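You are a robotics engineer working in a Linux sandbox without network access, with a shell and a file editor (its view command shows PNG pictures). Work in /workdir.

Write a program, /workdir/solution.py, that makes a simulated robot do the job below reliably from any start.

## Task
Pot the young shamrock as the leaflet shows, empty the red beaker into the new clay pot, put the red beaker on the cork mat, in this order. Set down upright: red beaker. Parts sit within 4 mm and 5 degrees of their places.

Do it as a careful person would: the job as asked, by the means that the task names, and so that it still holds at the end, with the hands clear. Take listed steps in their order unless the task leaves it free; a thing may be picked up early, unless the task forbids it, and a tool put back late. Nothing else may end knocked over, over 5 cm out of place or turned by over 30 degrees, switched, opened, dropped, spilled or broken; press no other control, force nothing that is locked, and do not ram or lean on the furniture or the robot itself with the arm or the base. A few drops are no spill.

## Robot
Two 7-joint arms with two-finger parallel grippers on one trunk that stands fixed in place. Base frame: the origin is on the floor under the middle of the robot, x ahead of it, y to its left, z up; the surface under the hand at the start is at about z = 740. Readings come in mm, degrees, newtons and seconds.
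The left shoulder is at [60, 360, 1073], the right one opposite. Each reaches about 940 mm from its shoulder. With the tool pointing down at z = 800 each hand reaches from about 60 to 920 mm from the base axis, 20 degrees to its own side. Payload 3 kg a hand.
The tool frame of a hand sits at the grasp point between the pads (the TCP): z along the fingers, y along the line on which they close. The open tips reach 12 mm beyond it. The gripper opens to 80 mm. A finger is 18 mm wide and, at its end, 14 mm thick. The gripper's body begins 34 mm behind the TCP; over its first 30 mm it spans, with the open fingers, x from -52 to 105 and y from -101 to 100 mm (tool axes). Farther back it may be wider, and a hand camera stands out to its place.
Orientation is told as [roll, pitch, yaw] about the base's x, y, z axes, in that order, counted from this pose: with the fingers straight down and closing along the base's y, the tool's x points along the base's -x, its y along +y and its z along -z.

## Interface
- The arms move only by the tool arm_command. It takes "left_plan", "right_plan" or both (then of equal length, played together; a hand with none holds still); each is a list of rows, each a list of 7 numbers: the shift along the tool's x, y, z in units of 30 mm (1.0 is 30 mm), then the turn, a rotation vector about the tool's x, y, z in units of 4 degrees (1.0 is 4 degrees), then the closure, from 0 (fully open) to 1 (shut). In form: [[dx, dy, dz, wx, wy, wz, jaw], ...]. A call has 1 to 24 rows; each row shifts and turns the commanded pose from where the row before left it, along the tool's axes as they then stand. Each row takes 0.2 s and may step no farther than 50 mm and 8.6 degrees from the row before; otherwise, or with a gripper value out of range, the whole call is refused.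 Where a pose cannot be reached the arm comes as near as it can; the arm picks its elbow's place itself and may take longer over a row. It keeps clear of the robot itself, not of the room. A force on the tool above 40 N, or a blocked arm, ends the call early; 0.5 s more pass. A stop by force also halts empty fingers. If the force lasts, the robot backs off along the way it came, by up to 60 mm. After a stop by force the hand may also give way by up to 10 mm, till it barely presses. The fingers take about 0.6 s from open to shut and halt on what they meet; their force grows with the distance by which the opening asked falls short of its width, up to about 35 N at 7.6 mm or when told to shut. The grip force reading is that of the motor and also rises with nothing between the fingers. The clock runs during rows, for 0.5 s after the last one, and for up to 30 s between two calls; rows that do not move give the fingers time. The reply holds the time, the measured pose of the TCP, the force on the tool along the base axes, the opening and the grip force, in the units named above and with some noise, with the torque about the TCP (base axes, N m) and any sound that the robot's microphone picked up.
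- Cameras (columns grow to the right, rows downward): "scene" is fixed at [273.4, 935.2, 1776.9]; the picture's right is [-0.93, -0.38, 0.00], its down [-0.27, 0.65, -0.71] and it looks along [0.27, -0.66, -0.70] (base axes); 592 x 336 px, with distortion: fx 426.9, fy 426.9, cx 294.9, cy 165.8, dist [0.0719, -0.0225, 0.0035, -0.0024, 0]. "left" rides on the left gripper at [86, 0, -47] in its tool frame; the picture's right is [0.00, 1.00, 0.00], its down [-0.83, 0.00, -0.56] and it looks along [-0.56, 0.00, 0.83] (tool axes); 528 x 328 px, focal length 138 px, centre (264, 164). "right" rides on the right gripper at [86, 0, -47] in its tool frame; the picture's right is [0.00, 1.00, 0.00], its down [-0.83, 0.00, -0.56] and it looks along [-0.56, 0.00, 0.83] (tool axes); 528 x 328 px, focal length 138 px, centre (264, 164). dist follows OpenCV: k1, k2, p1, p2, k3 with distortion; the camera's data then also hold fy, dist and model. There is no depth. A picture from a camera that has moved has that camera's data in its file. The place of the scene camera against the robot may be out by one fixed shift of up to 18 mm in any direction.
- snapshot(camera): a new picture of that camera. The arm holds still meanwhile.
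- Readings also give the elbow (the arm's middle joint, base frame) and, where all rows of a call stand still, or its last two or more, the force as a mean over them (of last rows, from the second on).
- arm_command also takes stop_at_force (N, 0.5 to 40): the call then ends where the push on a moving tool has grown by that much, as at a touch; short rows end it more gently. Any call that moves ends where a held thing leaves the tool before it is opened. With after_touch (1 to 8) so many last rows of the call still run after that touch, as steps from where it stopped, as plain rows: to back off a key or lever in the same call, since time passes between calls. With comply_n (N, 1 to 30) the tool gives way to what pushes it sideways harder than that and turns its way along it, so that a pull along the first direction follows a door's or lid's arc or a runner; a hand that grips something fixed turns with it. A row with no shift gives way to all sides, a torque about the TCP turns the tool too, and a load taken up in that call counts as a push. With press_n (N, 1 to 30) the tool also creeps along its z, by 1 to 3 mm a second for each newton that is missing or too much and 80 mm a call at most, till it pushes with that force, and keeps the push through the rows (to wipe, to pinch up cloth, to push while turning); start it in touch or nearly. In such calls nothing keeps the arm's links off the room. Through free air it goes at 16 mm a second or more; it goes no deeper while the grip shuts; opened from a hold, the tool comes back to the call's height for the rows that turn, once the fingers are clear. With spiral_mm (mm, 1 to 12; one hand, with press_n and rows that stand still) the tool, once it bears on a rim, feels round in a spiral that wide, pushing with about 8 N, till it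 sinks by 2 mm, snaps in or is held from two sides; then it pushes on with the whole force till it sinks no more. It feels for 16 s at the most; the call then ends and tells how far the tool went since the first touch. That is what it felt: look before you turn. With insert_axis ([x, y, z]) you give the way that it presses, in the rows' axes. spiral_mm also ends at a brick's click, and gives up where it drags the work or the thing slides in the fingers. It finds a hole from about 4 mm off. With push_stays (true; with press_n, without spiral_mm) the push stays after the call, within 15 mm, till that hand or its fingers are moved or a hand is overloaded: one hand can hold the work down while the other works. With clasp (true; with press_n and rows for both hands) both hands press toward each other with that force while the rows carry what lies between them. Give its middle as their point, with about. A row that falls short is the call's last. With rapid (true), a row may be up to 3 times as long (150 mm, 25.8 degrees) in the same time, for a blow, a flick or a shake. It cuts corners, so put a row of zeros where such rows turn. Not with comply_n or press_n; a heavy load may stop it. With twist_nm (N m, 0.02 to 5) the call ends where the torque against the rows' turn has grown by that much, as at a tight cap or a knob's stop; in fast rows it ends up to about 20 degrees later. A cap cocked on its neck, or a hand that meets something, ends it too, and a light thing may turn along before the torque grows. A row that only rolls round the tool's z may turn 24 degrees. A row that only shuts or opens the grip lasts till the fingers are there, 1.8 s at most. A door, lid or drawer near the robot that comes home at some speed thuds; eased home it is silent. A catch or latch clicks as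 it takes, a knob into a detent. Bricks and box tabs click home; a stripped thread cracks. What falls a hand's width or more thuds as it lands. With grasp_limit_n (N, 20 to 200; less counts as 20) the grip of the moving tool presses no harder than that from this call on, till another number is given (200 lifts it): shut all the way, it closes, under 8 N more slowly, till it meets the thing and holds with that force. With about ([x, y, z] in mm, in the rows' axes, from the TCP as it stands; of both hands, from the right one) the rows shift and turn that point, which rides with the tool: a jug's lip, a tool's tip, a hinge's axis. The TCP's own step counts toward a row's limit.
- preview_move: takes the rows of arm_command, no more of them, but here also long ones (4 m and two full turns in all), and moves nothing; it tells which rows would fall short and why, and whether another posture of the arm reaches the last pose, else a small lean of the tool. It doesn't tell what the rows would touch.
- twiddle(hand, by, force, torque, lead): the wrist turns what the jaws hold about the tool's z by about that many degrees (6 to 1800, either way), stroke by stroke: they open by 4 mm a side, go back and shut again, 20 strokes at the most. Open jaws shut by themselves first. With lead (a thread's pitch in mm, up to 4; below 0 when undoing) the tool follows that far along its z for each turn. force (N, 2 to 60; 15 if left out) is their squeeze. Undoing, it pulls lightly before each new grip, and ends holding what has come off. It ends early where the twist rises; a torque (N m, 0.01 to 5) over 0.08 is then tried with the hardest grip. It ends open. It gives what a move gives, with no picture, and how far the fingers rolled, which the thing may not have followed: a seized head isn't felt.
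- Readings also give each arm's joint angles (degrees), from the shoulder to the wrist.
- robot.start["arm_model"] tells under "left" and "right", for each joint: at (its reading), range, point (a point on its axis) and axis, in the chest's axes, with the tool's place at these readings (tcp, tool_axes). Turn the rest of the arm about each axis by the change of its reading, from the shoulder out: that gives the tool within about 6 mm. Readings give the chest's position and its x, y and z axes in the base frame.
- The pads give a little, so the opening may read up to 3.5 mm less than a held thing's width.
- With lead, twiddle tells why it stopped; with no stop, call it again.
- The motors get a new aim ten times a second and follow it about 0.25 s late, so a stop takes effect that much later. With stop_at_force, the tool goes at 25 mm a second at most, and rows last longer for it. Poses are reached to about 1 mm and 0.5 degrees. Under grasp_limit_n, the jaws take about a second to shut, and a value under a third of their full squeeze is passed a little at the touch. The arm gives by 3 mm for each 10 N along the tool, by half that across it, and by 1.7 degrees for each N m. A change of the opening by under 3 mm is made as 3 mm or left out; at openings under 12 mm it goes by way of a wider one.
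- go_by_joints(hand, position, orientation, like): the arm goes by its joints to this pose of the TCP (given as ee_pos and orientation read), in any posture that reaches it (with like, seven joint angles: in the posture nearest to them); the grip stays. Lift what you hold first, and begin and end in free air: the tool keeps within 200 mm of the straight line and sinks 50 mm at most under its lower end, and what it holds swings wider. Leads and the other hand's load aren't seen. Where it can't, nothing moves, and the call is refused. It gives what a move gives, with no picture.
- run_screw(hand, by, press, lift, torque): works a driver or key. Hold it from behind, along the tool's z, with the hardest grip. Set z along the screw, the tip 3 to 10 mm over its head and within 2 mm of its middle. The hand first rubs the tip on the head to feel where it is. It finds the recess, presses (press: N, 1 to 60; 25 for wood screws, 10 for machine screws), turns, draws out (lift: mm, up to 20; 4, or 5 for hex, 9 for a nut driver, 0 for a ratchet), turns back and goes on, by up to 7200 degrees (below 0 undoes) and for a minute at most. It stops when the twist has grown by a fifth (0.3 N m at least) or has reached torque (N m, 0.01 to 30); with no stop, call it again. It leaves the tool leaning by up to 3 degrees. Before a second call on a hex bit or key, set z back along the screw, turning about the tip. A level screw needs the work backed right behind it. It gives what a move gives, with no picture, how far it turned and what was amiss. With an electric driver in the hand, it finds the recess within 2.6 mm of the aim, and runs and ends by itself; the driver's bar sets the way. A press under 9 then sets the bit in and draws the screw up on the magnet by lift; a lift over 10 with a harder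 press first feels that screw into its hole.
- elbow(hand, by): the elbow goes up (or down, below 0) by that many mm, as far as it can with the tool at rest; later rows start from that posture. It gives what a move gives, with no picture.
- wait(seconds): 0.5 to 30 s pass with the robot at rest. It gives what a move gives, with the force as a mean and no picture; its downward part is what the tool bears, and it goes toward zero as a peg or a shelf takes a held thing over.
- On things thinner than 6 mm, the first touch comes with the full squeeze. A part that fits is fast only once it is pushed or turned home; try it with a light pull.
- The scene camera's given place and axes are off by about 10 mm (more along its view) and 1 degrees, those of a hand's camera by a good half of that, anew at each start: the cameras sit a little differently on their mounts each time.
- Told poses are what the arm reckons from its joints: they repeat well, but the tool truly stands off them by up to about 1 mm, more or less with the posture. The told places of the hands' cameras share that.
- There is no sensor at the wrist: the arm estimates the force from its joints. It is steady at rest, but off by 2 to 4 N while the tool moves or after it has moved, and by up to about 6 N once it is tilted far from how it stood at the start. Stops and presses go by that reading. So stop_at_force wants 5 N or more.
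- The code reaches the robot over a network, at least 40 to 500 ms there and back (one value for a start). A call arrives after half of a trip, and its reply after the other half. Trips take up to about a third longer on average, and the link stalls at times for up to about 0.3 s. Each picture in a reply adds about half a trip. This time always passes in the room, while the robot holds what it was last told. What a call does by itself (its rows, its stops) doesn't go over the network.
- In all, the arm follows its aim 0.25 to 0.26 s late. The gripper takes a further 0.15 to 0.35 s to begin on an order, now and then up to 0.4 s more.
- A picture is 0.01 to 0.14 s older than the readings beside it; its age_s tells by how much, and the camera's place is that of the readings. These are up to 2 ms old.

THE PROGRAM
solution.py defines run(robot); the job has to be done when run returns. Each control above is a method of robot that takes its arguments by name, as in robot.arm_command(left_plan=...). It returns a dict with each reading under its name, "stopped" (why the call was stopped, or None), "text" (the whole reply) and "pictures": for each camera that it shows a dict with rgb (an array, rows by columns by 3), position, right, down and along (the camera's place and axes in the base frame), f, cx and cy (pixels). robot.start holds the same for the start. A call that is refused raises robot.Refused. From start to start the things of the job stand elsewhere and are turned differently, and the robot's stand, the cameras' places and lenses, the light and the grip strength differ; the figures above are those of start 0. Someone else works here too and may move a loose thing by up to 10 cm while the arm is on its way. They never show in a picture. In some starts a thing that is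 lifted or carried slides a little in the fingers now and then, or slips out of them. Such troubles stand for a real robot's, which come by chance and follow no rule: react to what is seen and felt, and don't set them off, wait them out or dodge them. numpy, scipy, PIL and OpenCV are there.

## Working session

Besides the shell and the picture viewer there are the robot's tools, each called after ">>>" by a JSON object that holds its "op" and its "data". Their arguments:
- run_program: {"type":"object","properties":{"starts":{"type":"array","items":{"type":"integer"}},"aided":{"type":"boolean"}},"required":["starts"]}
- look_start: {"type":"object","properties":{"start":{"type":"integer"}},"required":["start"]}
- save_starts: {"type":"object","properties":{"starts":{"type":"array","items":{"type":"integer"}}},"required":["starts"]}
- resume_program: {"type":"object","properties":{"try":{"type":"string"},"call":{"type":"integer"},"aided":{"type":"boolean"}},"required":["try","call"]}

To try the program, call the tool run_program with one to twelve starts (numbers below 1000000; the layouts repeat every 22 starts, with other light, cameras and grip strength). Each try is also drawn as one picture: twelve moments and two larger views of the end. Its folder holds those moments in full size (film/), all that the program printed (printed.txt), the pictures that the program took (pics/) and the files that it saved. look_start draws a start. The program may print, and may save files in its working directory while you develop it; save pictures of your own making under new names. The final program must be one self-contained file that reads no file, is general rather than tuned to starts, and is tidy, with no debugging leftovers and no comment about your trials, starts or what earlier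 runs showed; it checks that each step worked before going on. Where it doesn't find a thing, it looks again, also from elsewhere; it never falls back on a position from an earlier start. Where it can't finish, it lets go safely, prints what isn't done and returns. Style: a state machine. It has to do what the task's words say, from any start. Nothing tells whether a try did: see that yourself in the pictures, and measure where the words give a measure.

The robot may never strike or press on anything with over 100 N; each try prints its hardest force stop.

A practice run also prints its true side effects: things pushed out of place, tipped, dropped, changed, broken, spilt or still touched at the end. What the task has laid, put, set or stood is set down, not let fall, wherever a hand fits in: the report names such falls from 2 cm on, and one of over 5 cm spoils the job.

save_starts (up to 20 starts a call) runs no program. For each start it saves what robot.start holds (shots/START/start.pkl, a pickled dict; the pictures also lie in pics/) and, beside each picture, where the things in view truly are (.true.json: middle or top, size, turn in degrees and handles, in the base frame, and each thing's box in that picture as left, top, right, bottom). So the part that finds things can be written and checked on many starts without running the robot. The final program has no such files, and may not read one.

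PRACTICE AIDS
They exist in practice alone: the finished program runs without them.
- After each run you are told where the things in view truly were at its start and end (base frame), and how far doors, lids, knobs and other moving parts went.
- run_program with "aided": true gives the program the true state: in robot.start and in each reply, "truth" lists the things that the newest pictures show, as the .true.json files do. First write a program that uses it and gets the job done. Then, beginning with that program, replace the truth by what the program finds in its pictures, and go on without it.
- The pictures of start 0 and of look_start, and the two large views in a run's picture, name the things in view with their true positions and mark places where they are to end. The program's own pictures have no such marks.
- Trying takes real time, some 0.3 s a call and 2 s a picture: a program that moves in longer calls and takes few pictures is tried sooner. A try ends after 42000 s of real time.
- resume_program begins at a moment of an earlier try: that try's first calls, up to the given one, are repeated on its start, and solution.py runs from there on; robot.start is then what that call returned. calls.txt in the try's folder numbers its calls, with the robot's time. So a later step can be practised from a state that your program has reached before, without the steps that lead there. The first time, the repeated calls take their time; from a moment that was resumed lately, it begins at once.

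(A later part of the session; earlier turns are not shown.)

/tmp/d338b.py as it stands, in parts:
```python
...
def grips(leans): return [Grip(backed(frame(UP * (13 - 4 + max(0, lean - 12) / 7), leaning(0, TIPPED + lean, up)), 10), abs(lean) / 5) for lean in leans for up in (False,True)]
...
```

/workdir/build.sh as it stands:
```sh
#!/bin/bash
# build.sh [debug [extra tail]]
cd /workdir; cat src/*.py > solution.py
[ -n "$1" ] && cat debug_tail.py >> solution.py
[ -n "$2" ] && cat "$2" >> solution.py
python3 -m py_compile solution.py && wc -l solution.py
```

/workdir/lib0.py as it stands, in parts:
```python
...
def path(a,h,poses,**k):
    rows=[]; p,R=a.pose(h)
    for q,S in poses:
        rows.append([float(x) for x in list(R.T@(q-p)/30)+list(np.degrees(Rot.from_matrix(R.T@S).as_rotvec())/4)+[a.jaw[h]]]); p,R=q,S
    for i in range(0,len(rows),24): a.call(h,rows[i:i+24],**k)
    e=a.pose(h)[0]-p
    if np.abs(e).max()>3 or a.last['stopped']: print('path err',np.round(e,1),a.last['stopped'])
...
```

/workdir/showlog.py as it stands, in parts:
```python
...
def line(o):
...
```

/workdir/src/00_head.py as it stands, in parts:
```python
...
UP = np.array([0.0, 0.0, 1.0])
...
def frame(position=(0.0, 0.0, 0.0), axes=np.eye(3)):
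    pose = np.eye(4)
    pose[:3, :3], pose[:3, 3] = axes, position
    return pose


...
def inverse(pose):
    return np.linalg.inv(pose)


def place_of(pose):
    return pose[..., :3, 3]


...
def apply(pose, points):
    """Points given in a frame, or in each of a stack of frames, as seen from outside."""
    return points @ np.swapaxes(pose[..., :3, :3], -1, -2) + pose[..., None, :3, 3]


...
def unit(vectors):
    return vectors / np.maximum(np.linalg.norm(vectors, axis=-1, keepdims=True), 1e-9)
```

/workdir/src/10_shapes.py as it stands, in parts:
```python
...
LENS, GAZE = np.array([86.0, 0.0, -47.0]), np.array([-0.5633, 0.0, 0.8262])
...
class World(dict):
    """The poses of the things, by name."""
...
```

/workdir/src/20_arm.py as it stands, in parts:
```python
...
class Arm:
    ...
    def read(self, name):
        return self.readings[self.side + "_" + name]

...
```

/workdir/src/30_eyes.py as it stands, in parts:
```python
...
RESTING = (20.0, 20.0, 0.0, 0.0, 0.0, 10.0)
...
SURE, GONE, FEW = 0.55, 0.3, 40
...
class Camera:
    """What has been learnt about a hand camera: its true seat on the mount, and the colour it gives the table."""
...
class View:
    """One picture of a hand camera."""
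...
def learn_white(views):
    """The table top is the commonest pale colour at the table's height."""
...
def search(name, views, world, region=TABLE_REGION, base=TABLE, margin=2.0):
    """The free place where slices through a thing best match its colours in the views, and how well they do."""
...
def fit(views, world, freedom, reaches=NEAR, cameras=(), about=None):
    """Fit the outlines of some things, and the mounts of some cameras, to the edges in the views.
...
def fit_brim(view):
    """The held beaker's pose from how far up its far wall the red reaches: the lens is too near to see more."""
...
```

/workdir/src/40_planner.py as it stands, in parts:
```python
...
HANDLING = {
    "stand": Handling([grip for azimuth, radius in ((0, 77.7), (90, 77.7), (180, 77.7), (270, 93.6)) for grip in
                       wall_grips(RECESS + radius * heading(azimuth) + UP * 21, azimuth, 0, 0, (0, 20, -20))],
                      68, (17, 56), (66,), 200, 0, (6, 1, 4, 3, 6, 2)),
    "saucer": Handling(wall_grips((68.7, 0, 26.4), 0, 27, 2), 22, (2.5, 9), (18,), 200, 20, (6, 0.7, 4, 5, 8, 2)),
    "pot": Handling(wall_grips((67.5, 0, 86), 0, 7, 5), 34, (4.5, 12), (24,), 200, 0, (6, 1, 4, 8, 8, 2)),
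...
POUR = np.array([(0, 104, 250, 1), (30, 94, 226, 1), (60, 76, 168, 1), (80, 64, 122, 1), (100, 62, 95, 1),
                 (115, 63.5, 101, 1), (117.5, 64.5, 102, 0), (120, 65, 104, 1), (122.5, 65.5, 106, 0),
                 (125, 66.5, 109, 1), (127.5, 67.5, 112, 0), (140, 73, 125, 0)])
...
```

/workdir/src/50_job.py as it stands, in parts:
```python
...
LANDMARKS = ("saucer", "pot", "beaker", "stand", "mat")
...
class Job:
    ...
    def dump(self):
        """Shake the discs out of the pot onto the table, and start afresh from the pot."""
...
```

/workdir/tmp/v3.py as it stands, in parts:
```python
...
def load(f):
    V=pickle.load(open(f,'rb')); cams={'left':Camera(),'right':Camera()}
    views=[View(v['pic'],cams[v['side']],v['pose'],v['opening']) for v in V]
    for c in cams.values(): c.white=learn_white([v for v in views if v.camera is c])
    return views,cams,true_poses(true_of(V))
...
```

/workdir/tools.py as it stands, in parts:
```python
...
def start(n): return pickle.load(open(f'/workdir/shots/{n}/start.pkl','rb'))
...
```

View /workdir/runs/139_start1033/film.png

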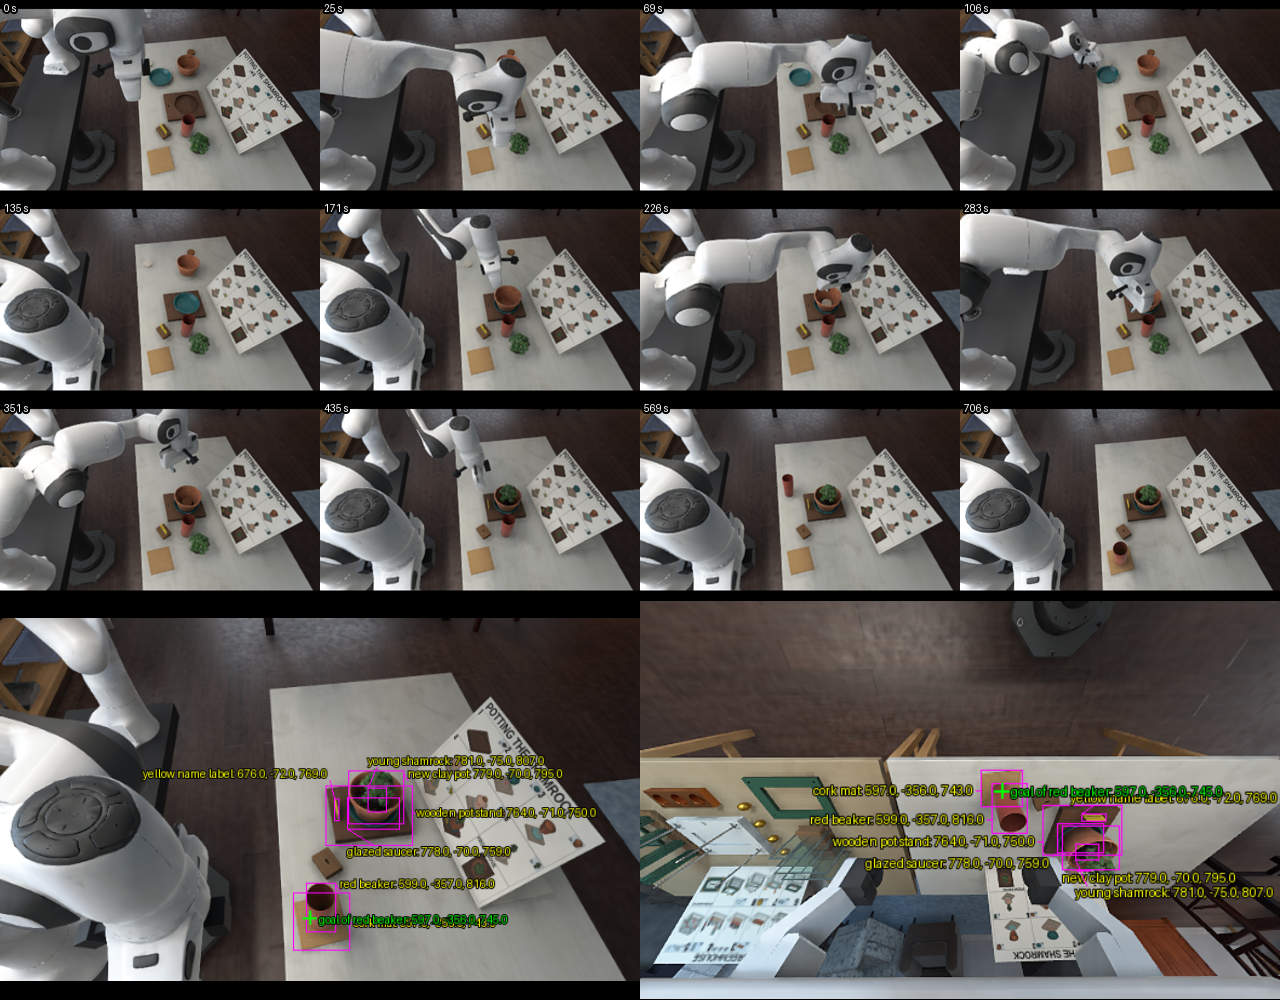

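```bash
cd /workdir && grep -n "wait" runs/139_start1033/calls.txt; awk '$1>=228 && $1<=272' runs/139_start1033/calls.txt | awk '{printf "%s:%s:%s ", $1,$2,$4}'; echo; python3 - <<'E'
import json,glob,numpy as np
for f in sorted(glob.glob('/workdir/runs/139_start1033/pics/*.json'))[-42:]:
    d=json.load(open(f)); print(f.split('/')[-1][:-5],np.round(d['position']),np.round(d['along'],2))
E
```

```text
257:257 520.0 s wait
319:319 655.8 s wait
228:446.4:arm_command 229:446.6:snapshot 230:448.6:arm_command 231:448.8:snapshot 232:450.9:arm_command 233:451.1:snapshot 234:453.2:arm_command 235:453.4:snapshot 236:455.2:arm_command 237:455.4:snapshot 238:457.2:arm_command 239:457.4:snapshot 240:458.7:arm_command 241:460.5:arm_command 242:462.2:arm_command 243:462.4:snapshot 244:474.1:arm_command 245:479.2:arm_command 246:484.3:arm_command 247:484.5:snapshot 248:491.6:arm_command 249:496.8:arm_command 250:500.4:arm_command 251:500.8:snapshot 252:506.4:arm_command 253:506.6:snapshot 254:512.2:arm_command 255:512.4:snapshot 256:518.3:arm_command 257:520.0:wait 258:524.5:arm_command 259:529.0:arm_command 260:529.2:snapshot 261:534.4:arm_command 262:534.6:snapshot 263:537.8:arm_command 264:538.0:snapshot 265:539.3:arm_command 266:542.0:arm_command 267:543.8:arm_command 268:545.0:arm_command 269:546.3:arm_command 270:547.6:arm_command 271:548.9:arm_command 272:551.0:arm_command 
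243_left [ 546. -263.  799.] [ 0.73  0.36 -0.58]
248_left [ 546. -262.  823.] [ 0.73  0.36 -0.58]
250_left [581. -76. 840.] [ 0.81  0.02 -0.58]
258_left [546. -74. 979.] [ 0.75 -0.01 -0.66]
263_right [ 745. -331. 1029.] [-0.    0.82 -0.57]
265_right [ 745. -331. 1004.] [-0.    0.82 -0.57]
267_right [ 744. -330.  977.] [ 0.    0.82 -0.57]
269_right [ 744. -331.  950.] [-0.    0.83 -0.56]
271_right [ 744. -330.  924.] [-0.    0.82 -0.57]
273_right [ 744. -331.  897.] [ 0.    0.82 -0.57]
275_right [ 744. -309.  897.] [ 0.    0.83 -0.56]
277_right [ 744. -286.  898.] [-0.    0.82 -0.57]
282_right [ 743. -286.  920.] [ 0.    0.82 -0.57]
287_right [ 622.  -87. 1024.] [ 0.57 -0.6  -0.57]
291_right [717. -40. 885.] [-0.11 -0.99 -0.09]
293_right [725. -37. 883.] [-0.12 -0.99  0.06]
296_right [ 730. -100.  895.] [ 0.77 -0.63 -0.1 ]
301_right [ 622.  -87. 1019.] [ 0.57 -0.6  -0.57]
303_right [ 705.   70. 1018.] [ 0.8  -0.19 -0.57]
305_right [533.  52. 932.] [ 0.79 -0.21 -0.57]
319_right [ 580.   39. 1071.] [-0.05  0.1  -0.99]
324_left [ 497.   -4. 1028.] [ 0.72  0.41 -0.56]
326_left [ 498.   -4. 1002.] [ 0.71  0.41 -0.57]
328_left [497.  -4. 976.] [ 0.71  0.41 -0.58]
330_left [497.  -6. 949.] [ 0.71  0.41 -0.57]
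332_left [496.  -4. 922.] [ 0.72  0.41 -0.56]
334_left [497.  -5. 896.] [ 0.71  0.41 -0.57]
336_left [517.   6. 895.] [ 0.71  0.41 -0.57]
338_left [535.  18. 895.] [ 0.71  0.41 -0.57]
342_left [536.  18. 919.] [ 0.71  0.41 -0.57]
345_left [ 628.  -31. 1018.] [ 0.65  0.5  -0.57]
349_left [715. -91. 883.] [ 0.03  0.99 -0.1 ]
351_left [721. -97. 883.] [0.03 1.   0.05]
353_left [736. -35. 893.] [ 0.85  0.51 -0.11]
355_left [722. -98. 882.] [0.03 0.99 0.11]
358_left [736. -38. 893.] [ 0.85  0.52 -0.05]
360_left [722. -98. 885.] [0.05 0.99 0.16]
362_left [736. -38. 896.] [0.85 0.53 0.02]
369_left [ 628.  -31. 1048.] [ 0.65  0.5  -0.56]
371_left [ 561. -327.  913.] [ 0.64 -0.52 -0.57]
384_left [ 598. -357. 1074.] [-0.1   0.04 -0.99]
386_left [ 780.  -73. 1023.] [-0.35  0.   -0.94]
```

```bash
cd /workdir && python3 - <<'E'
import cv2,numpy as np
P='runs/139_start1033/pics/%s.png'
ims=[]
for n in ('282_right','287_right','291_right','293_right','296_right','301_right'):
    im=cv2.imread(P%n); cv2.putText(im,n,(5,18),0,.6,(0,255,255),2); ims.append(im)
cv2.imwrite('tmp/a.png',np.vstack([np.hstack(ims[:3]),np.hstack(ims[3:])]))
E
cat /tmp/ps.py | head -30; cat /tmp/pc.py | head -30
```

```text
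import re,glob,sys,numpy as np
R=[]
for f in sorted(glob.glob('runs/*/log.txt')):
    n=int(f.split('/')[1][:3])
    if n<int(sys.argv[1]): continue
    L=open(f).read().split('\n'); cur=None; k=0; yaw=0
    for l in L:
        m=re.search(r'SEEN .* yaw (-?\d+)$',l)
        if m: yaw=float(m[1])
        m=re.search(r'POUR \((\d+), (-?\d+), (\d+)\) az (-?\d+) plant-rel (\d+) e\((.*?)\) e\((.*?)\) TRUEMISS \((.*?),(.*?)\)',l)
        if m: cur=m
        m=re.search(r'POURED TRUEMISS \((.*?),(.*?)\)',l)
        if m and cur:
            k+=1; d=np.array([float(m[1])-float(cur[8]),float(m[2])-float(cur[9])]); a=np.radians(float(cur[4])-yaw); r=-np.array([np.cos(a),np.sin(a)])
            R.append((np.linalg.norm(d),f.split('/')[1],k,cur[1],cur[2],cur[3],'az',cur[4],'away %.1f across %.1f'%(d@r,r[0]*d[1]-r[1]*d[0]),'end %.1f'%np.hypot(float(m[1]),float(m[2])),'beak',cur[7])); cur=None
print(len(R),np.percentile([r[0] for r in R],[50,75,90,95]).round(1))
for r in sorted(R)[::-1][:14]: print('%.1f'%r[0],*r[1:])
import sys; sys.path.insert(0,'/workdir')
from show import *
import re
def go(r):
    L=open(glob.glob('/workdir/runs/%s/log.txt'%r)[0]).read().split('\n'); on=False; vs=[]
    for l in L:
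        if ' POUR (' in l: on=True; print('  ',l[l.find('POUR'):][:40])
        m=re.search(r'weigh_up v(\d+)',l)
        if on and m:
            v=vload(r,m[1]); T=v.truth; B=v.load['beaker']; t=T['beaker']; e=np.array(t['centre'])-apply(B,UP[None]*70)[0]
            Bt=shifted(B,e); P=upright(*T['shamrock']['centre'][:2],784,T['shamrock']['yaw']); W=World({'shamrock':P})
            rim=apply(Bt,ring(29.4,139.7)); lip=rim[rim[:,2].argmin()]-(*T['pot']['centre'][:2],751.5)
            print('   v%s tilt %.0f plant %s y%d pot %s  err(tool) %s  lip r%.0f z%.0f rel%.0f  gap beaker %.0f hand %.0f'%(m[1],tilt_of(B),np.array(T['shamrock']['centre'][:2],int),T['shamrock']['yaw'],np.array(T['pot']['centre'][:2],int),np.round(e@v.tool[:3,:3]).astype(int),np.hypot(*lip[:2]),lip[2],(bearing(lip)-T['shamrock']['yaw'])%360,W.distance(apply(Bt,SHAPES['beaker'].skin),table=False).min(),W.distance(apply(v.tool,gripper_points(53)),table=False).min()))
        if 'POURED' in l: on=False
for r in sys.argv[1:]: print(r); go(r)
```

View /workdir/tmp/a.png

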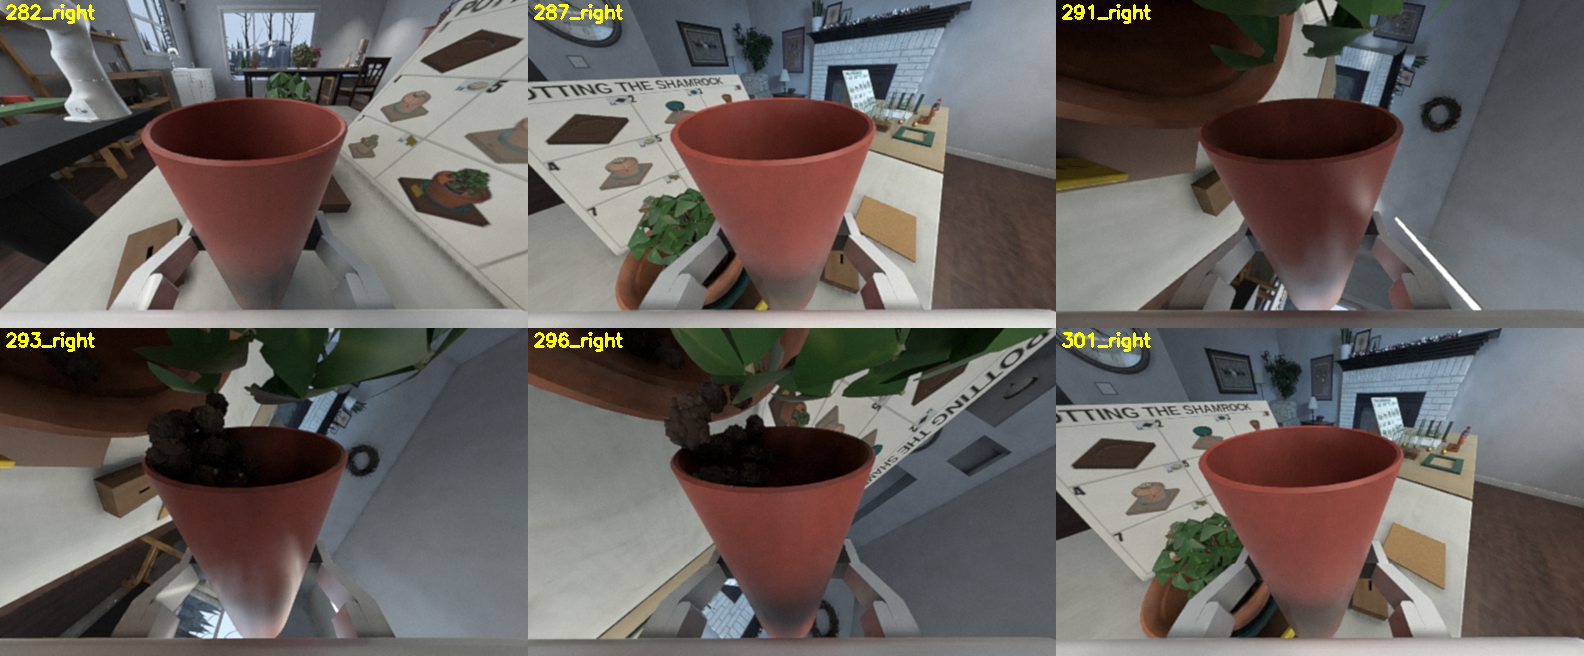

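```bash
cd /workdir && cat > solution.py <<'E'
def run(robot):
    for t in robot.start.get("truth") or []:
        if "centre" in t and "tuft" not in t["name"]:
            print(t["name"], t["centre"], t["yaw"], t["tilt"])
E
```

```text
(no output)
```

>>> {"op": "resume_program", "data": {"try": "139_start1033", "call": 247, "aided": true}}

```text
start 1033: the program ran to its end; ended at 485 s after 0 calls; force stops 0; side effects: rp beaker is still touched; picture: runs/140_start1033/film.png
truly, at the start (base frame, mm): wooden pot stand middle [764.0, -71.0, 750.0], turned -89.0 degrees; yellow name label middle [631.0, -218.0, 769.0], turned -63.0 degrees; glazed saucer middle [657.0, 156.0, 753.0], turned -86.0 degrees; new clay pot middle [839.0, 196.0, 783.0], turned -105.0 degrees; drainage disc middle [592.0, 296.0, 746.0], turned 154.0 degrees; coir disc middle [905.0, 375.0, 747.0], turned -97.0 degrees; young shamrock middle [779.0, -325.0, 763.0], turned -88.0 degrees; red beaker middle [744.0, -236.0, 810.0], turned -176.0 degrees; cork mat top [597.0, -356.0, 745.0], turned 6.0 degrees; fourth young leaf tuft middle [757.0, -310.0, 836.0], turned to 0.0 degrees (shut -45.0, open 60.0); fifth young leaf tuft middle [757.0, -341.0, 834.0], turned to 0.0 degrees (shut -45.0, open 60.0); third young leaf tuft middle [786.0, -300.0, 838.0], turned to 0.0 degrees (shut -45.0, open 60.0); little label block middle [631.0, -218.0, 750.0], turned -63.0 degrees; first young leaf tuft middle [788.0, -353.0, 830.0], turned to 0.0 degrees (shut -45.0, open 60.0); second young leaf tuft middle [807.0, -323.0, 834.0], turned to 0.0 degrees (shut -45.0, open 60.0); cork mat middle [597.0, -356.0, 743.0], turned 6.0 degrees
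truly, at the end (base frame, mm): wooden pot stand middle [764.0, -71.0, 750.0], turned -89.0 degrees; yellow name label middle [676.0, -72.0, 769.0], turned -89.0 degrees; glazed saucer middle [778.0, -70.0, 759.0], turned -115.0 degrees; new clay pot middle [779.0, -70.0, 795.0], turned -122.0 degrees; drainage disc middle [780.0, -71.0, 765.0], turned 126.0 degrees; coir disc middle [779.0, -72.0, 777.0], turned -132.0 degrees; young shamrock middle [779.0, -72.0, 807.0], turned -84.0 degrees; red beaker middle [656.0, -122.0, 937.0], turned 48.0 degrees; cork mat top [597.0, -356.0, 745.0], turned 6.0 degrees; fifth young leaf tuft middle [759.0, -89.0, 878.0], turned to -0.6 degrees (shut -45.0, open 60.0); fourth young leaf tuft middle [756.0, -58.0, 880.0], turned to -0.0 degrees (shut -45.0, open 60.0); first young leaf tuft middle [790.0, -99.0, 874.0], turned to -0.4 degrees (shut -45.0, open 60.0); third young leaf tuft middle [784.0, -46.0, 882.0], turned to 0.0 degrees (shut -45.0, open 60.0); second young leaf tuft middle [806.0, -68.0, 878.0], turned to -0.6 degrees (shut -45.0, open 60.0); little label block middle [631.0, -218.0, 750.0], turned -63.0 degrees; cork mat middle [597.0, -356.0, 743.0], turned 6.0 degrees
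truly, parts that move: fourth young leaf tuft turns from -45 (shut) to 60 (open) degrees: 0 at the start, 0 to 0 on the way, -0 at the end; fifth young leaf tuft turns from -45 (shut) to 60 (open) degrees: 0 at the start, -28.1 to 0 on the way, -0.6 at the end; third young leaf tuft turns from -45 (shut) to 60 (open) degrees: 0 at the start, 0 to 0 on the way, 0 at the end; first young leaf tuft turns from -45 (shut) to 60 (open) degrees: 0 at the start, -0.8 to 0 on the way, -0.4 at the end; second young leaf tuft turns from -45 (shut) to 60 (open) degrees: 0 at the start, -17.8 to 0 on the way, -0.6 at the end
wooden pot stand [764.0, -71.0, 750.0] -89.0 0
yellow name label [676.0, -72.0, 769.0] -89.0 0
glazed saucer [778.0, -70.0, 759.0] -115.0 0
new clay pot [779.0, -70.0, 795.0] -122.0 0
drainage disc [780.0, -71.0, 765.0] 126.0 0
coir disc [779.0, -72.0, 777.0] -132.0 0
young shamrock [779.0, -72.0, 807.0] -84.0 0
red beaker [656.0, -122.0, 937.0] 48.0 0
little label block [631.0, -218.0, 750.0] -63.0 0
cork mat [597.0, -356.0, 743.0] 6.0 0
```

>>> {"op": "resume_program", "data": {"try": "139_start1033", "call": 260, "aided": true}}

```text
start 1033: the program ran to its end; ended at 529 s after 0 calls; force stops 0; side effects: rp beaker is still touched; picture: runs/141_start1033/film.png
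truly, at the start (base frame, mm): wooden pot stand middle [764.0, -71.0, 750.0], turned -89.0 degrees; yellow name label middle [631.0, -218.0, 769.0], turned -63.0 degrees; glazed saucer middle [657.0, 156.0, 753.0], turned -86.0 degrees; new clay pot middle [839.0, 196.0, 783.0], turned -105.0 degrees; drainage disc middle [592.0, 296.0, 746.0], turned 154.0 degrees; coir disc middle [905.0, 375.0, 747.0], turned -97.0 degrees; young shamrock middle [779.0, -325.0, 763.0], turned -88.0 degrees; red beaker middle [744.0, -236.0, 810.0], turned -176.0 degrees; cork mat top [597.0, -356.0, 745.0], turned 6.0 degrees; fourth young leaf tuft middle [757.0, -310.0, 836.0], turned to 0.0 degrees (shut -45.0, open 60.0); fifth young leaf tuft middle [757.0, -341.0, 834.0], turned to 0.0 degrees (shut -45.0, open 60.0); third young leaf tuft middle [786.0, -300.0, 838.0], turned to 0.0 degrees (shut -45.0, open 60.0); little label block middle [631.0, -218.0, 750.0], turned -63.0 degrees; first young leaf tuft middle [788.0, -353.0, 830.0], turned to 0.0 degrees (shut -45.0, open 60.0); second young leaf tuft middle [807.0, -323.0, 834.0], turned to 0.0 degrees (shut -45.0, open 60.0); cork mat middle [597.0, -356.0, 743.0], turned 6.0 degrees
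truly, at the end (base frame, mm): wooden pot stand middle [764.0, -71.0, 750.0], turned -89.0 degrees; yellow name label middle [676.0, -72.0, 769.0], turned -89.0 degrees; glazed saucer middle [778.0, -70.0, 759.0], turned -115.0 degrees; new clay pot middle [779.0, -70.0, 795.0], turned -122.0 degrees; coir disc middle [780.0, -72.0, 777.0], turned -132.0 degrees; young shamrock middle [779.0, -71.0, 807.0], turned -84.0 degrees; red beaker middle [656.0, -122.0, 932.0], turned 48.0 degrees; cork mat top [597.0, -356.0, 745.0], turned 6.0 degrees; fifth young leaf tuft middle [759.0, -89.0, 878.0], turned to -0.6 degrees (shut -45.0, open 60.0); fourth young leaf tuft middle [756.0, -58.0, 880.0], turned to -0.0 degrees (shut -45.0, open 60.0); first young leaf tuft middle [790.0, -98.0, 874.0], turned to -0.4 degrees (shut -45.0, open 60.0); third young leaf tuft middle [784.0, -46.0, 882.0], turned to 0.0 degrees (shut -45.0, open 60.0); second young leaf tuft middle [806.0, -68.0, 878.0], turned to -0.6 degrees (shut -45.0, open 60.0); little label block middle [631.0, -218.0, 750.0], turned -63.0 degrees; cork mat middle [597.0, -356.0, 743.0], turned 6.0 degrees; leaflet middle [1043.0, -154.0, 873.0], turned -85.0 degrees
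truly, parts that move: fourth young leaf tuft turns from -45 (shut) to 60 (open) degrees: 0 at the start, 0 to 0 on the way, -0 at the end; fifth young leaf tuft turns from -45 (shut) to 60 (open) degrees: 0 at the start, -0.7 to 0 on the way, -0.6 at the end; third young leaf tuft turns from -45 (shut) to 60 (open) degrees: 0 at the start, 0 to 0 on the way, 0 at the end; first young leaf tuft turns from -45 (shut) to 60 (open) degrees: 0 at the start, -0.4 to 0 on the way, -0.4 at the end; second young leaf tuft turns from -45 (shut) to 60 (open) degrees: 0 at the start, -0.6 to 0 on the way, -0.6 at the end
wooden pot stand [764.0, -71.0, 750.0] -89.0 0
yellow name label [676.0, -72.0, 769.0] -89.0 0
glazed saucer [778.0, -70.0, 759.0] -115.0 0
new clay pot [779.0, -70.0, 795.0] -122.0 0
coir disc [780.0, -72.0, 777.0] -132.0 0
young shamrock [779.0, -71.0, 807.0] -84.0 0
red beaker [656.0, -122.0, 932.0] 48.0 0
little label block [631.0, -218.0, 750.0] -63.0 0
cork mat [597.0, -356.0, 743.0] 6.0 0
leaflet [1043.0, -154.0, 873.0] -85.0 0
```

```bash
cd /workdir && ./build.sh
```

```text
1823 solution.py
```

```bash
cd /workdir && python3 - <<'E'
import cv2,numpy as np
P='runs/139_start1033/pics/%s.png'
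ims=[]
for n in ('342','345','349','351','353','355','358','360','362','369','371','386'):
    im=cv2.imread(P%(n+'_left')); cv2.putText(im,n,(5,18),0,.6,(0,255,255),2); cv2.line(im,(200,98),(330,98),(0,255,255),1); ims.append(im)
cv2.imwrite('tmp/a.png',np.vstack([np.hstack(ims[k:k+3]) for k in range(0,12,3)]))
E
awk '$1>=296 && $1<=326' runs/139_start1033/calls.txt | awk '{printf "%s:%s:%s ", $1,$2,$4}'; grep -n "FOLIAGE" -B2 -A4 src/10_shapes.py src/00_head.py | head -40
```

```text
296:590.4:arm_command 297:592.2:arm_command 298:594.4:arm_command 299:594.6:snapshot 300:600.1:arm_command 301:600.3:snapshot 302:604.3:arm_command 303:609.4:arm_command 304:613.3:arm_command 305:613.5:snapshot 306:619.1:arm_command 307:619.3:snapshot 308:625.0:arm_command 309:625.2:snapshot 310:630.9:arm_command 311:631.0:snapshot 312:636.6:arm_command 313:636.9:snapshot 314:642.5:arm_command 315:642.6:snapshot 316:648.3:arm_command 317:648.5:snapshot 318:654.1:arm_command 319:655.8:wait 320:660.9:arm_command 321:666.0:arm_command 322:671.1:arm_command 323:671.3:snapshot 324:676.4:arm_command 325:676.6:snapshot 326:677.8:arm_command 
```

View /workdir/tmp/a.png

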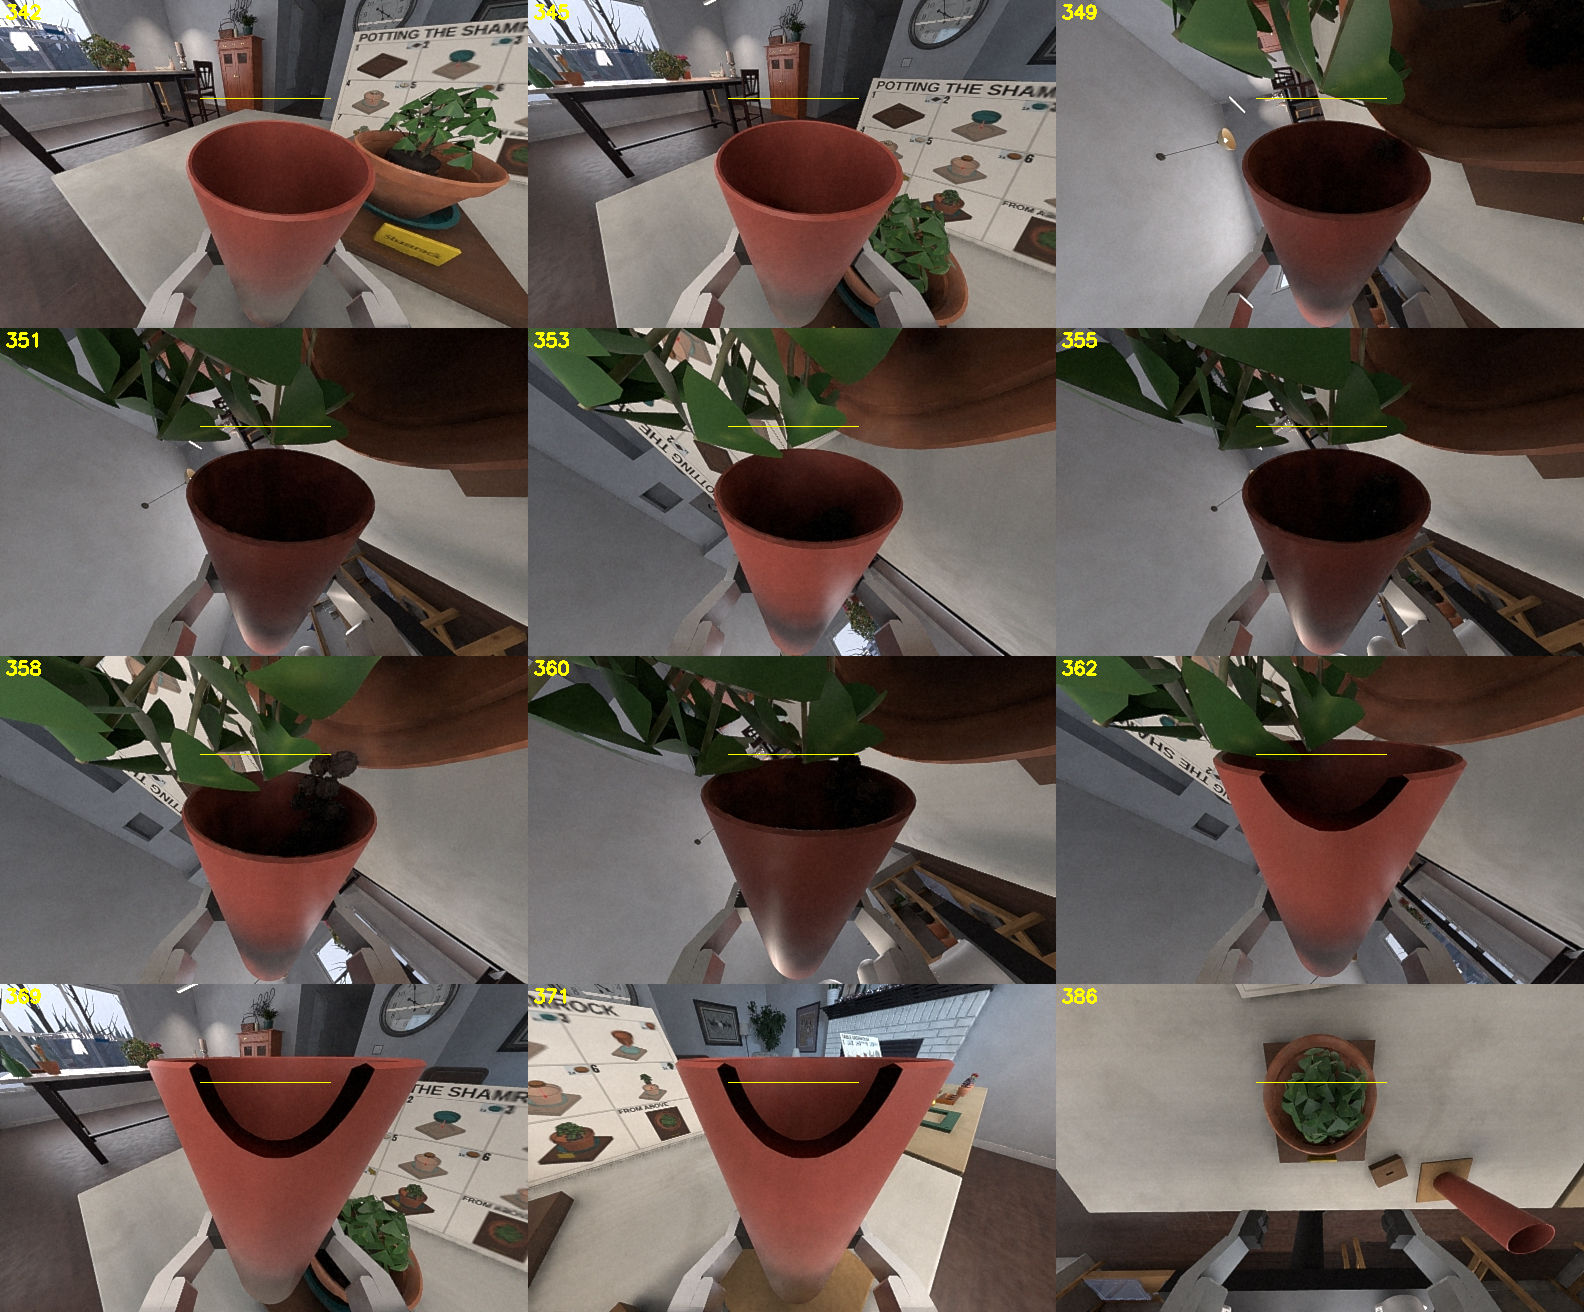

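```bash
cd /workdir && grep -n "^SURE\|^BRIM\|SURE,\|BRIM,\|^FEW" src/*.py | head; grep -n "class View" -A78 src/30_eyes.py; cat show.py | head -30
```

```text
src/30_eyes.py:66:BRIM = 140.4
src/30_eyes.py:70:SURE, GONE, FEW = 0.55, 0.3, 40
src/30_eyes.py:371:    slide = np.clip(height - BRIM, -9.0 * (pose[2, 2] > 0.5), 9.0)
83:class View:
84-    """One picture of a hand camera."""
85-
86-    def __init__(self, picture, camera, tool, opening, load=None):
87-        self.rgb, self.camera, self.tool, self.opening = picture["rgb"].astype(np.float32), camera, tool, opening
88-        self.load = load or World()
89-        self.told = frame(apply(tool, LENS[None])[0], np.column_stack([picture[k] for k in ("right", "down", "along")]))
90-        self.focal, self.centre = picture["f"], np.array([picture["cx"], picture["cy"]]) - 0.5
91-        self.maps = {}
92-
93-    @property
94-    def eye(self):
95-        return place_of(self.told @ self.camera.mount)
96-
97-    def project(self, points, mount=None):
98-        """The pixels of points; those behind the camera land far outside of the picture."""
99-        pose = self.told @ (self.camera.mount if mount is None else mount)
100-        local = (points - place_of(pose)) @ pose[:3, :3]
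101-        return np.clip(local[..., :2] / np.maximum(local[..., 2:], 1e-3) * self.focal + self.centre, -2e4, 2e4)
102-
103-    def likeness(self, colour, softness=1.0):
104-        """How much each pixel looks like a colour, from 0 to 1."""
105-        if (colour, softness) not in self.maps:
106-            rgb = cv2.GaussianBlur(self.rgb, (0, 0), 0.6) / self.camera.white
107-            red, green, blue = np.moveaxis(np.log(rgb + 0.02), -1, 0)
108-            hue = (np.degrees(np.arctan2(green - blue, red - green)) + 90) % 360 - 90
109-            features = hue, np.hypot(green - blue, red - green), np.log(rgb.mean(axis=-1) + 0.02)
110-            result = np.ones_like(hue)
111-            for feature, (low, high), soft in zip(features, COLOURS[colour], (5.0, 0.008 + 0.12 * features[1], 0.2)):
112-                result *= np.clip(0.5 + np.minimum(feature - low, high - feature) / (soft * softness), 0.0, 1.0)
113-            self.maps[colour, softness] = result.astype(np.float32)
114-        return self.maps[colour, softness]
115-
116-    def unhidden(self, margin, subject=None):
117-        """1 where the own gripper, grown by a margin, and its load, unless that is the subject, hide nothing."""
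118-        mask = np.ones(self.rgb.shape[:2], np.float32)
119-        solids = [apply(self.tool, corners(np.array(box) + (-margin, margin)))
120-                  for box in fingers(self.opening) + [((-20, 20), (-100, 100), (-40, -34))]]
121-        solids += [apply(pose, SHAPES[name].skin) for name, pose in self.load.without(subject).items()]
122-        for solid in solids:
123-            cv2.fillConvexPoly(mask, cv2.convexHull(np.rint(self.project(solid)).astype(np.int32)), 0.0)
124-        return mask
125-
126-    @staticmethod
127-    def sample(image, pixels):
128-        return map_coordinates(image, [pixels[..., 1], pixels[..., 0]], order=1)
129-
130-    def in_sight(self, points, world):
131-        """Whether no thing stands between each point and the camera."""
132-        lengths = np.minimum(np.arange(3.0, 300.0, 3.0), np.linalg.norm(self.eye - points, axis=1)[:, None])
133-        rays = points[:, None] + unit(self.eye - points)[:, None] * lengths[..., None]
134-        return world.distance(rays, 2.0, table=False).min(axis=1, initial=2.0) > 0.5
135-
136-    def shown(self, points, world):
137-        """The pixels of those points that nothing hides."""
138-        pixels = self.project(points)
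139-        return pixels[(self.sample(self.unhidden(2), pixels) > 0.99) & self.in_sight(points, world)]
140-
141-    def outline(self, name, pose, world):
142-        """Points of a thing on its outline, as far as nothing hides them, with their pixels and outward normals."""
143-        unhidden = cv2.erode(self.unhidden(1.5, name), np.ones((3, 3)), borderValue=0)
144-        parts, polygons = [(np.zeros((0, 3)), np.zeros((0, 2)))], []
145-        for hull in SHAPES[name].hulls:
146-            hull = hull[apply(inverse(self.told) @ pose, hull)[:, 2] > NEAREST / 3]
147-            if len(hull) < 4:
148-                continue
149-            pixels = self.project(apply(pose, hull)).astype(np.float32)
150-            loop = cv2.convexHull(pixels, returnPoints=False)[:, 0]
151-            loop = np.append(loop, loop[0])
152-            shares = np.linspace(0, 1, 32, endpoint=False)[:, None, None]
153-            points = (hull[loop[:-1]] * (1 - shares) + hull[loop[1:]] * shares).swapaxes(0, 1).reshape(-1, 3)
154-            steps = np.repeat(np.diff(pixels[loop], axis=0), len(shares), axis=0)
155-            track = self.project(apply(pose, points)).clip(0, unhidden.shape[::-1])
156-            walked = np.concatenate([[0.0], np.cumsum(np.linalg.norm(np.diff(track, axis=0), axis=1) + 1e-6)])
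157-            marks = np.arange(0.5, walked[-1], max(1.5, walked[-1] / 250))
158-            points = np.column_stack([np.interp(marks, walked, axis) for axis in points.T])
159-            parts.append((points, unit(steps[np.searchsorted(walked, marks) - 1][:, ::-1] * (1, -1))))
160-            polygons.append(pixels[loop])
161-        points, normals = (np.vstack(column) for column in zip(*parts))
# show.py run  v1:name[,name] v2:... -> tmp/a.png
import sys,glob,pickle; sys.path.insert(0,'/workdir')
for m in sorted(glob.glob('/workdir/src/*.py')): exec(open(m).read())
from tools import up,save,sheet
tilt_of=lambda p:np.degrees(np.arccos(np.clip(p[2,2],-1,1)))
def vload(run,i):
    d=pickle.load(open(sorted(glob.glob('/workdir/runs/%s*/v%03d.pkl'%(run,int(i))),key=len)[0],'rb')); c=Camera(); c.mount=d['mount']; c.white=d['white']
    T=d['told']; v=View(dict(rgb=d['rgb'],position=T[:3,3],right=T[:3,0],down=T[:3,1],along=T[:3,2],f=d['f'],cx=d['c'][0]+.5,cy=d['c'][1]+.5),c,d['tool'],d['opening'],World(d['load']))
    v.world=World(d['world']); v.world.update(v.load); v.truth=d['truth']; v.side=d['side']; return v
def overlay(v,W,names,k=2,crop=None):
    im=up(np.clip((v.rgb/255)**.75*255,0,255).astype(np.uint8),k).copy(); allu=[]
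    for n in names:
        X,u,N=v.outline(n,W[n],W if n not in v.load else v.load); s,ok=v.edges(n,u,N,1.5); allu.append(v.project(apply(W[n],SHAPES[n].skin)))
        for p,o,t in zip(u,ok,s): cv2.circle(im,tuple(np.rint((p+.5)*k-.5).astype(int).tolist()),0 if k<3 else 1,(0,255,0) if o and abs(t)<.9 else (255,0,255),-1)
    if crop and allu:
        c=np.clip(np.median(allu[0],axis=0),crop,(528-crop,328-crop)).astype(int); im=im[(c[1]-crop)*k:(c[1]+crop)*k,(c[0]-crop)*k:(c[0]+crop)*k]
    return np.ascontiguousarray(im[::-1,::-1])
ALIAS={k[:4]:k for k in SHAPES}
if __name__=='__main__':
    ims=[]; k=1; crop=None; cols=3
    for a in sys.argv[1:]:
        if a.startswith('k='): k=int(a[2:])
        elif a.startswith('crop='): crop=int(a[5:])
        elif a.startswith('cols='): cols=int(a[5:])
        elif '_' in a: run=a
        else:
            i,_,n=a.partition(':'); v=vload(run,i); ims.append(overlay(v,v.world,[ALIAS[x] for x in n.split(',') if x],k,crop))
    save('/workdir/tmp/a.png',sheet(ims,min(cols,len(ims))))
```

```bash
cd /workdir && cat > /tmp/bk.py <<'E'
import sys; sys.path.insert(0,'/workdir')
from show import *
import re,pickle
g=HANDLING['beaker'].grips[0].tool
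out=[]
for f in sorted(glob.glob('/workdir/runs/1[0-9][0-9]_*/log.txt')):
    r=f.split('/')[-2]
    if int(r[:3])<110: continue
    on=False; row=[]
    for l in open(f):
        if ' POUR (' in l: on=True; row=[]
        m=re.search(r'^\s*([\d.]+) .*weigh_up v(\d+)',l)
        if on and m:
            p='/workdir/runs/%s/v%03d.pkl'%(r,int(m[2]))
            if not os.path.exists(p): on=False; continue
            d=pickle.load(open(p,'rb')); c=apply(inverse(d['tool']),np.array([d['truth']['beaker']['centre']],float))[0]
            e=apply(inverse(d['tool'])@d['load']['beaker'],UP[None]*70)[0]
            row.append((float(m[1]),int(m[2]),c[0],e[0]))
        if 'POURED' in l and on and row:
            on=False; R=np.array(row); out.append((r,R))
            if np.ptp(R[:,2])>3.5: print(r,'v%d'%R[0,1],'t',np.round(R[:,0]-R[0,0]).astype(int),'true',np.round(R[:,2]-R[0,2]).astype(int),'prior err',np.round(R[:,3]-R[:,2]).astype(int))
print(len(out),sum(int(r[:3])>=133 for r,_ in out)); pickle.dump(out,open('/tmp/bk.pkl','wb'))
E
python3 - <<'E'
import re
s=open('/tmp/bk.py').read().replace("import re,pickle","import re,pickle,os,glob"); open('/tmp/bk.py','w').write(s)
E
python3 /tmp/bk.py
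```

```text
113_start327 v122 t [ 0  6 12 26] true [ 0 -1  0  5] prior err [ -3  -2  -2 -20]
113_start327 v153 t [ 0  6 12 26] true [ 0  0  5 11] prior err [ -2  -2  -6 -22]
119_start327 v94 t [ 0  6 12 18 24 29 35 56] true [0 1 0 1 0 1 1 4] prior err [-3 -3 -3 -3 -3 -3 -3 -7]
121_start337 v71 t [ 0  6 11 28] true [0 0 4 5] prior err [ 1  1 -3 -4]
121_start337 v76 t [ 0  6 12 17 23 29 34 55] true [0 1 6 7 6 7 7 7] prior err [-3 -3 -9 -8 -7 -7 -7 -8]
132_start1004 v120 t [ 0  6 12 19 25 31 38 60] true [0 0 0 1 0 1 0 4] prior err [ 1  1  1  0  1  0  1 -3]
132_start1013 v81 t [ 0  6 11 27] true [0 1 1 6] prior err [ 1  0  0 -5]
132_start1013 v86 t [ 0  6 11 17 23 28 34 54] true [0 0 1 5 5 6 6 6] prior err [-3 -3 -3 -8 -4 -5 -5 -5]
133_start1004 v69 t [ 0  6 12 30] true [ 0 -1  1  9] prior err [ 2  3  2 -7]
133_start1004 v86 t [ 0  6 13 19 25 32 38 62] true [0 0 1 0 0 0 3 9] prior err [ -1  -1  -2  -2  -1  -1  -4 -10]
133_start1013 v103 t [ 0  6 11 17 23 28 34 55] true [ 0 -1 -1  3  2  3  6 10] prior err [-2 -1 -2 -5 -1 -2 -5 -6]
133_start334 v113 t [ 0  6 12 18 24 30 36 59] true [0 1 0 6 6 7 6 6] prior err [ 0 -1  0 -6  0 -1  0  0]
133_start338 v92 t [ 0  6 12 18 24 30 36 59] true [0 0 0 0 0 1 0 7] prior err [-1 -2 -1 -1 -1 -2 -1 -8]
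133_start344 v95 t [ 0  6 13 19 25 32 38 62] true [ 0  0  0 -1  0  0  1  6] prior err [ 2  2  1  2  1  1  1 -4]
133_start350 v101 t [ 0  6 13 19 26 32 38 62] true [ 0  2  2  2  9  9 10 17] prior err [-1 -3 -4 -1 -8  1  1 -7]
134_start1004 v87 t [ 0  6 13 19 25 32 38 60] true [ 0  0  0  0  0  6  6 13] prior err [ 0  0  0  0  1 -5 -1 -8]
134_start350 v105 t [ 0  6 13 19 26 32 39 61] true [0 0 0 0 0 0 3 2] prior err [-1 -1 -1 -1 -1 -1 -5  0]
134_start372 v85 t [ 0  5 11 27] true [0 1 0 4] prior err [ 0  0  0 -4]
134_start382 v78 t [ 0  6 12 18 24 29 35 59] true [0 1 0 1 4 3 4 4] prior err [ 1  0  0  0 -3  1  0  0]
134_start382 v98 t [ 0  6 12 18 23 29 35 58] true [ 0  0 -1  0  0  7  6  7] prior err [-1 -1 -1 -1 -1 -8  0  0]
134_start426 v71 t [ 0  5 11 27] true [0 0 6 6] prior err [ 0  0 -6  0]
134_start426 v87 t [ 0  6 11 17 22 28 33 56] true [0 4 4 3 3 3 4 3] prior err [ 0 -4 -1  0  0  0 -1  0]
138_start1024 v15 t [ 0  6 12 18 23 29 35 58] true [0 0 0 0 0 0 2 6] prior err [ 2  2  2  2  2  2  0 -5]
143 41
```

```bash
cd /workdir && cat > /tmp/off.py <<'E'
# offline views of an unaided try
import sys,json; sys.path.insert(0,'/workdir')
from show import *
from PIL import Image
CAM=np.column_stack([(0,1,0),unit(np.array((-0.83,0,-0.56))),unit(np.array((-0.56,0,0.83)))])
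def pic(f,cam,opening=80,held=None):
    d=json.load(open(f[:-4]+'.json')); d['rgb']=np.array(Image.open(f).convert('RGB'))
    A=np.column_stack([d[k] for k in ('right','down','along')])@CAM.T; A=Rotation.from_matrix(A).as_matrix()
    tool=frame(np.array(d['position'])-A@LENS,A)
    return View(d,cam,tool,opening,World({'beaker':tool@held}) if held is not None else None)
def cams(run):
    C={s:Camera() for s in ('left','right')}
    fs=[f for f in sorted(glob.glob('/workdir/runs/%s/pics/*.png'%run)) if not f.split('/')[-1].startswith('000')][:10]
    V=[pic(f,C[f.split('_')[-1][:-4]]) for f in fs]; W=World()
    for c in C.values(): c.white=learn_white([v for v in V if v.camera is c])
    for n in LANDMARKS: W[n]=search(n,V,W,margin=12)[0]
    fit(V,W,dict.fromkeys(LANDMARKS,RESTING),(8,6,4,3,2,1.5),tuple(C.values()))
    return C
if __name__=='__main__':
    print(json.load(open('/workdir/runs/139_start1033/pics/342_left.json')))
    for run,names in (('139_start1033','342_left 345_left 349_left 351_left 353_left 355_left 358_left 360_left 362_left 369_left 371_left'),):
        C=cams(run); print([place_of(c.mount).round(1) for c in C.values()])
        held=inverse(HANDLING['beaker'].grips[0].tool); h0=held
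        for n in names.split():
            v=pic('/workdir/runs/%s/pics/%s.png'%(run,n),C[n[4:]],53,held); r=fit_brim(v)
            if r.support>SURE: held=inverse(v.tool)@r.pose
            print(n,'support %.2f'%r.support,'read %.1f'%place_of(inverse(v.tool)@r.pose-h0)[0],'held %.1f'%place_of(held-h0)[0])
E
python3 /tmp/off.py; grep -n '"beaker"' src/30_eyes.py src/10_shapes.py | head; sed -n 55,82p src/30_eyes.py
```

```text
{'position': [536.1, 17.8, 919.0], 'right': [0.4976, -0.8673, 0.0005], 'down': [-0.4918, -0.2826, -0.8236], 'along': [0.7146, 0.4096, -0.5671], 'f': 138.4, 'cx': 264.0, 'cy': 164.0, 'age_s': 0.079}
[array([-3.6, -7.1,  0.6]), array([4.9, 1.6, 4.5])]
342_left support 0.99 read -0.0 held -0.0
345_left support 0.99 read -0.0 held -0.0
349_left support 0.63 read -0.0 held -0.0
351_left support 0.75 read -0.0 held -0.0
353_left support 0.87 read -0.0 held -0.0
355_left support 0.63 read -0.0 held -0.0
358_left support 0.70 read -0.0 held -0.0
360_left support 0.63 read 4.1 held 4.1
362_left support 0.79 read 13.1 held 13.1
369_left support 0.93 read 20.7 held 20.7
371_left support 0.97 read 20.7 held 20.7
src/30_eyes.py:20:    "beaker": ((0, 19), (0.36, 9.0), ANY),
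src/30_eyes.py:34:    "beaker": ([("beaker", 10), ("beaker", 70), ("beaker", 135)], [0]),
src/30_eyes.py:365:    pose, heights = view.load["beaker"], np.arange(115.0, 165.0, 0.25)
src/30_eyes.py:368:    red = view.sample(view.likeness("beaker"), view.project(apply(pose, wall)))
src/10_shapes.py:72:    "beaker": Turned([(0, 0), (25.8, 0), (26.7, 35), (27.6, 70), (28.5, 105), (29.4, 139.7), (27, 139.7), (23, 4),
WIDE = (32, 22, *FAR)

# The radius of the shamrock's leaves as seen from straight above, all the way round from its x axis.
FOLIAGE = (43.1, 43.4, 46.0, 49.2, 44.6, 36.5, 39.9, 44.7, 44.6, 46.8, 49.2, 47.0, 42.3, 37.9, 41.2, 41.6, 42.9, 44.0,
           46.4, 43.3, 39.9, 41.7, 42.3, 43.6, 46.8, 47.5, 44.5, 37.7, 38.1, 42.9, 42.4, 43.5, 45.0, 48.4, 40.5, 40.4)

# Heights above the shamrock's foot: of its lowest leaf, of its widest part, and of the camera that looks down on it.
LOWEST_LEAF, FOLIAGE_HEIGHT, FOLIAGE_EYE = 38.0, 80.0, 240.0

# The holes in the drainage disc, and the height at which the beaker's brim shows from just above it.
HOLES = np.vstack([ring(0, 0, 1), ring(16, 0, 6)])
BRIM = 140.4

# A measured pose, the share of what was looked at that bears it out, and how many points of it were in sight.
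Fit = namedtuple("Fit", "pose support count")
SURE, GONE, FEW = 0.55, 0.3, 40

# How near to a camera an edge is still of use, and the weight of a fit's first guess against the edges.
NEAREST, PRIOR = 30.0, 10.0


class Camera:
    """What has been learnt about a hand camera: its true seat on the mount, and the colour it gives the table."""

    def __init__(self):
        self.mount, self.white = np.eye(4), None
```

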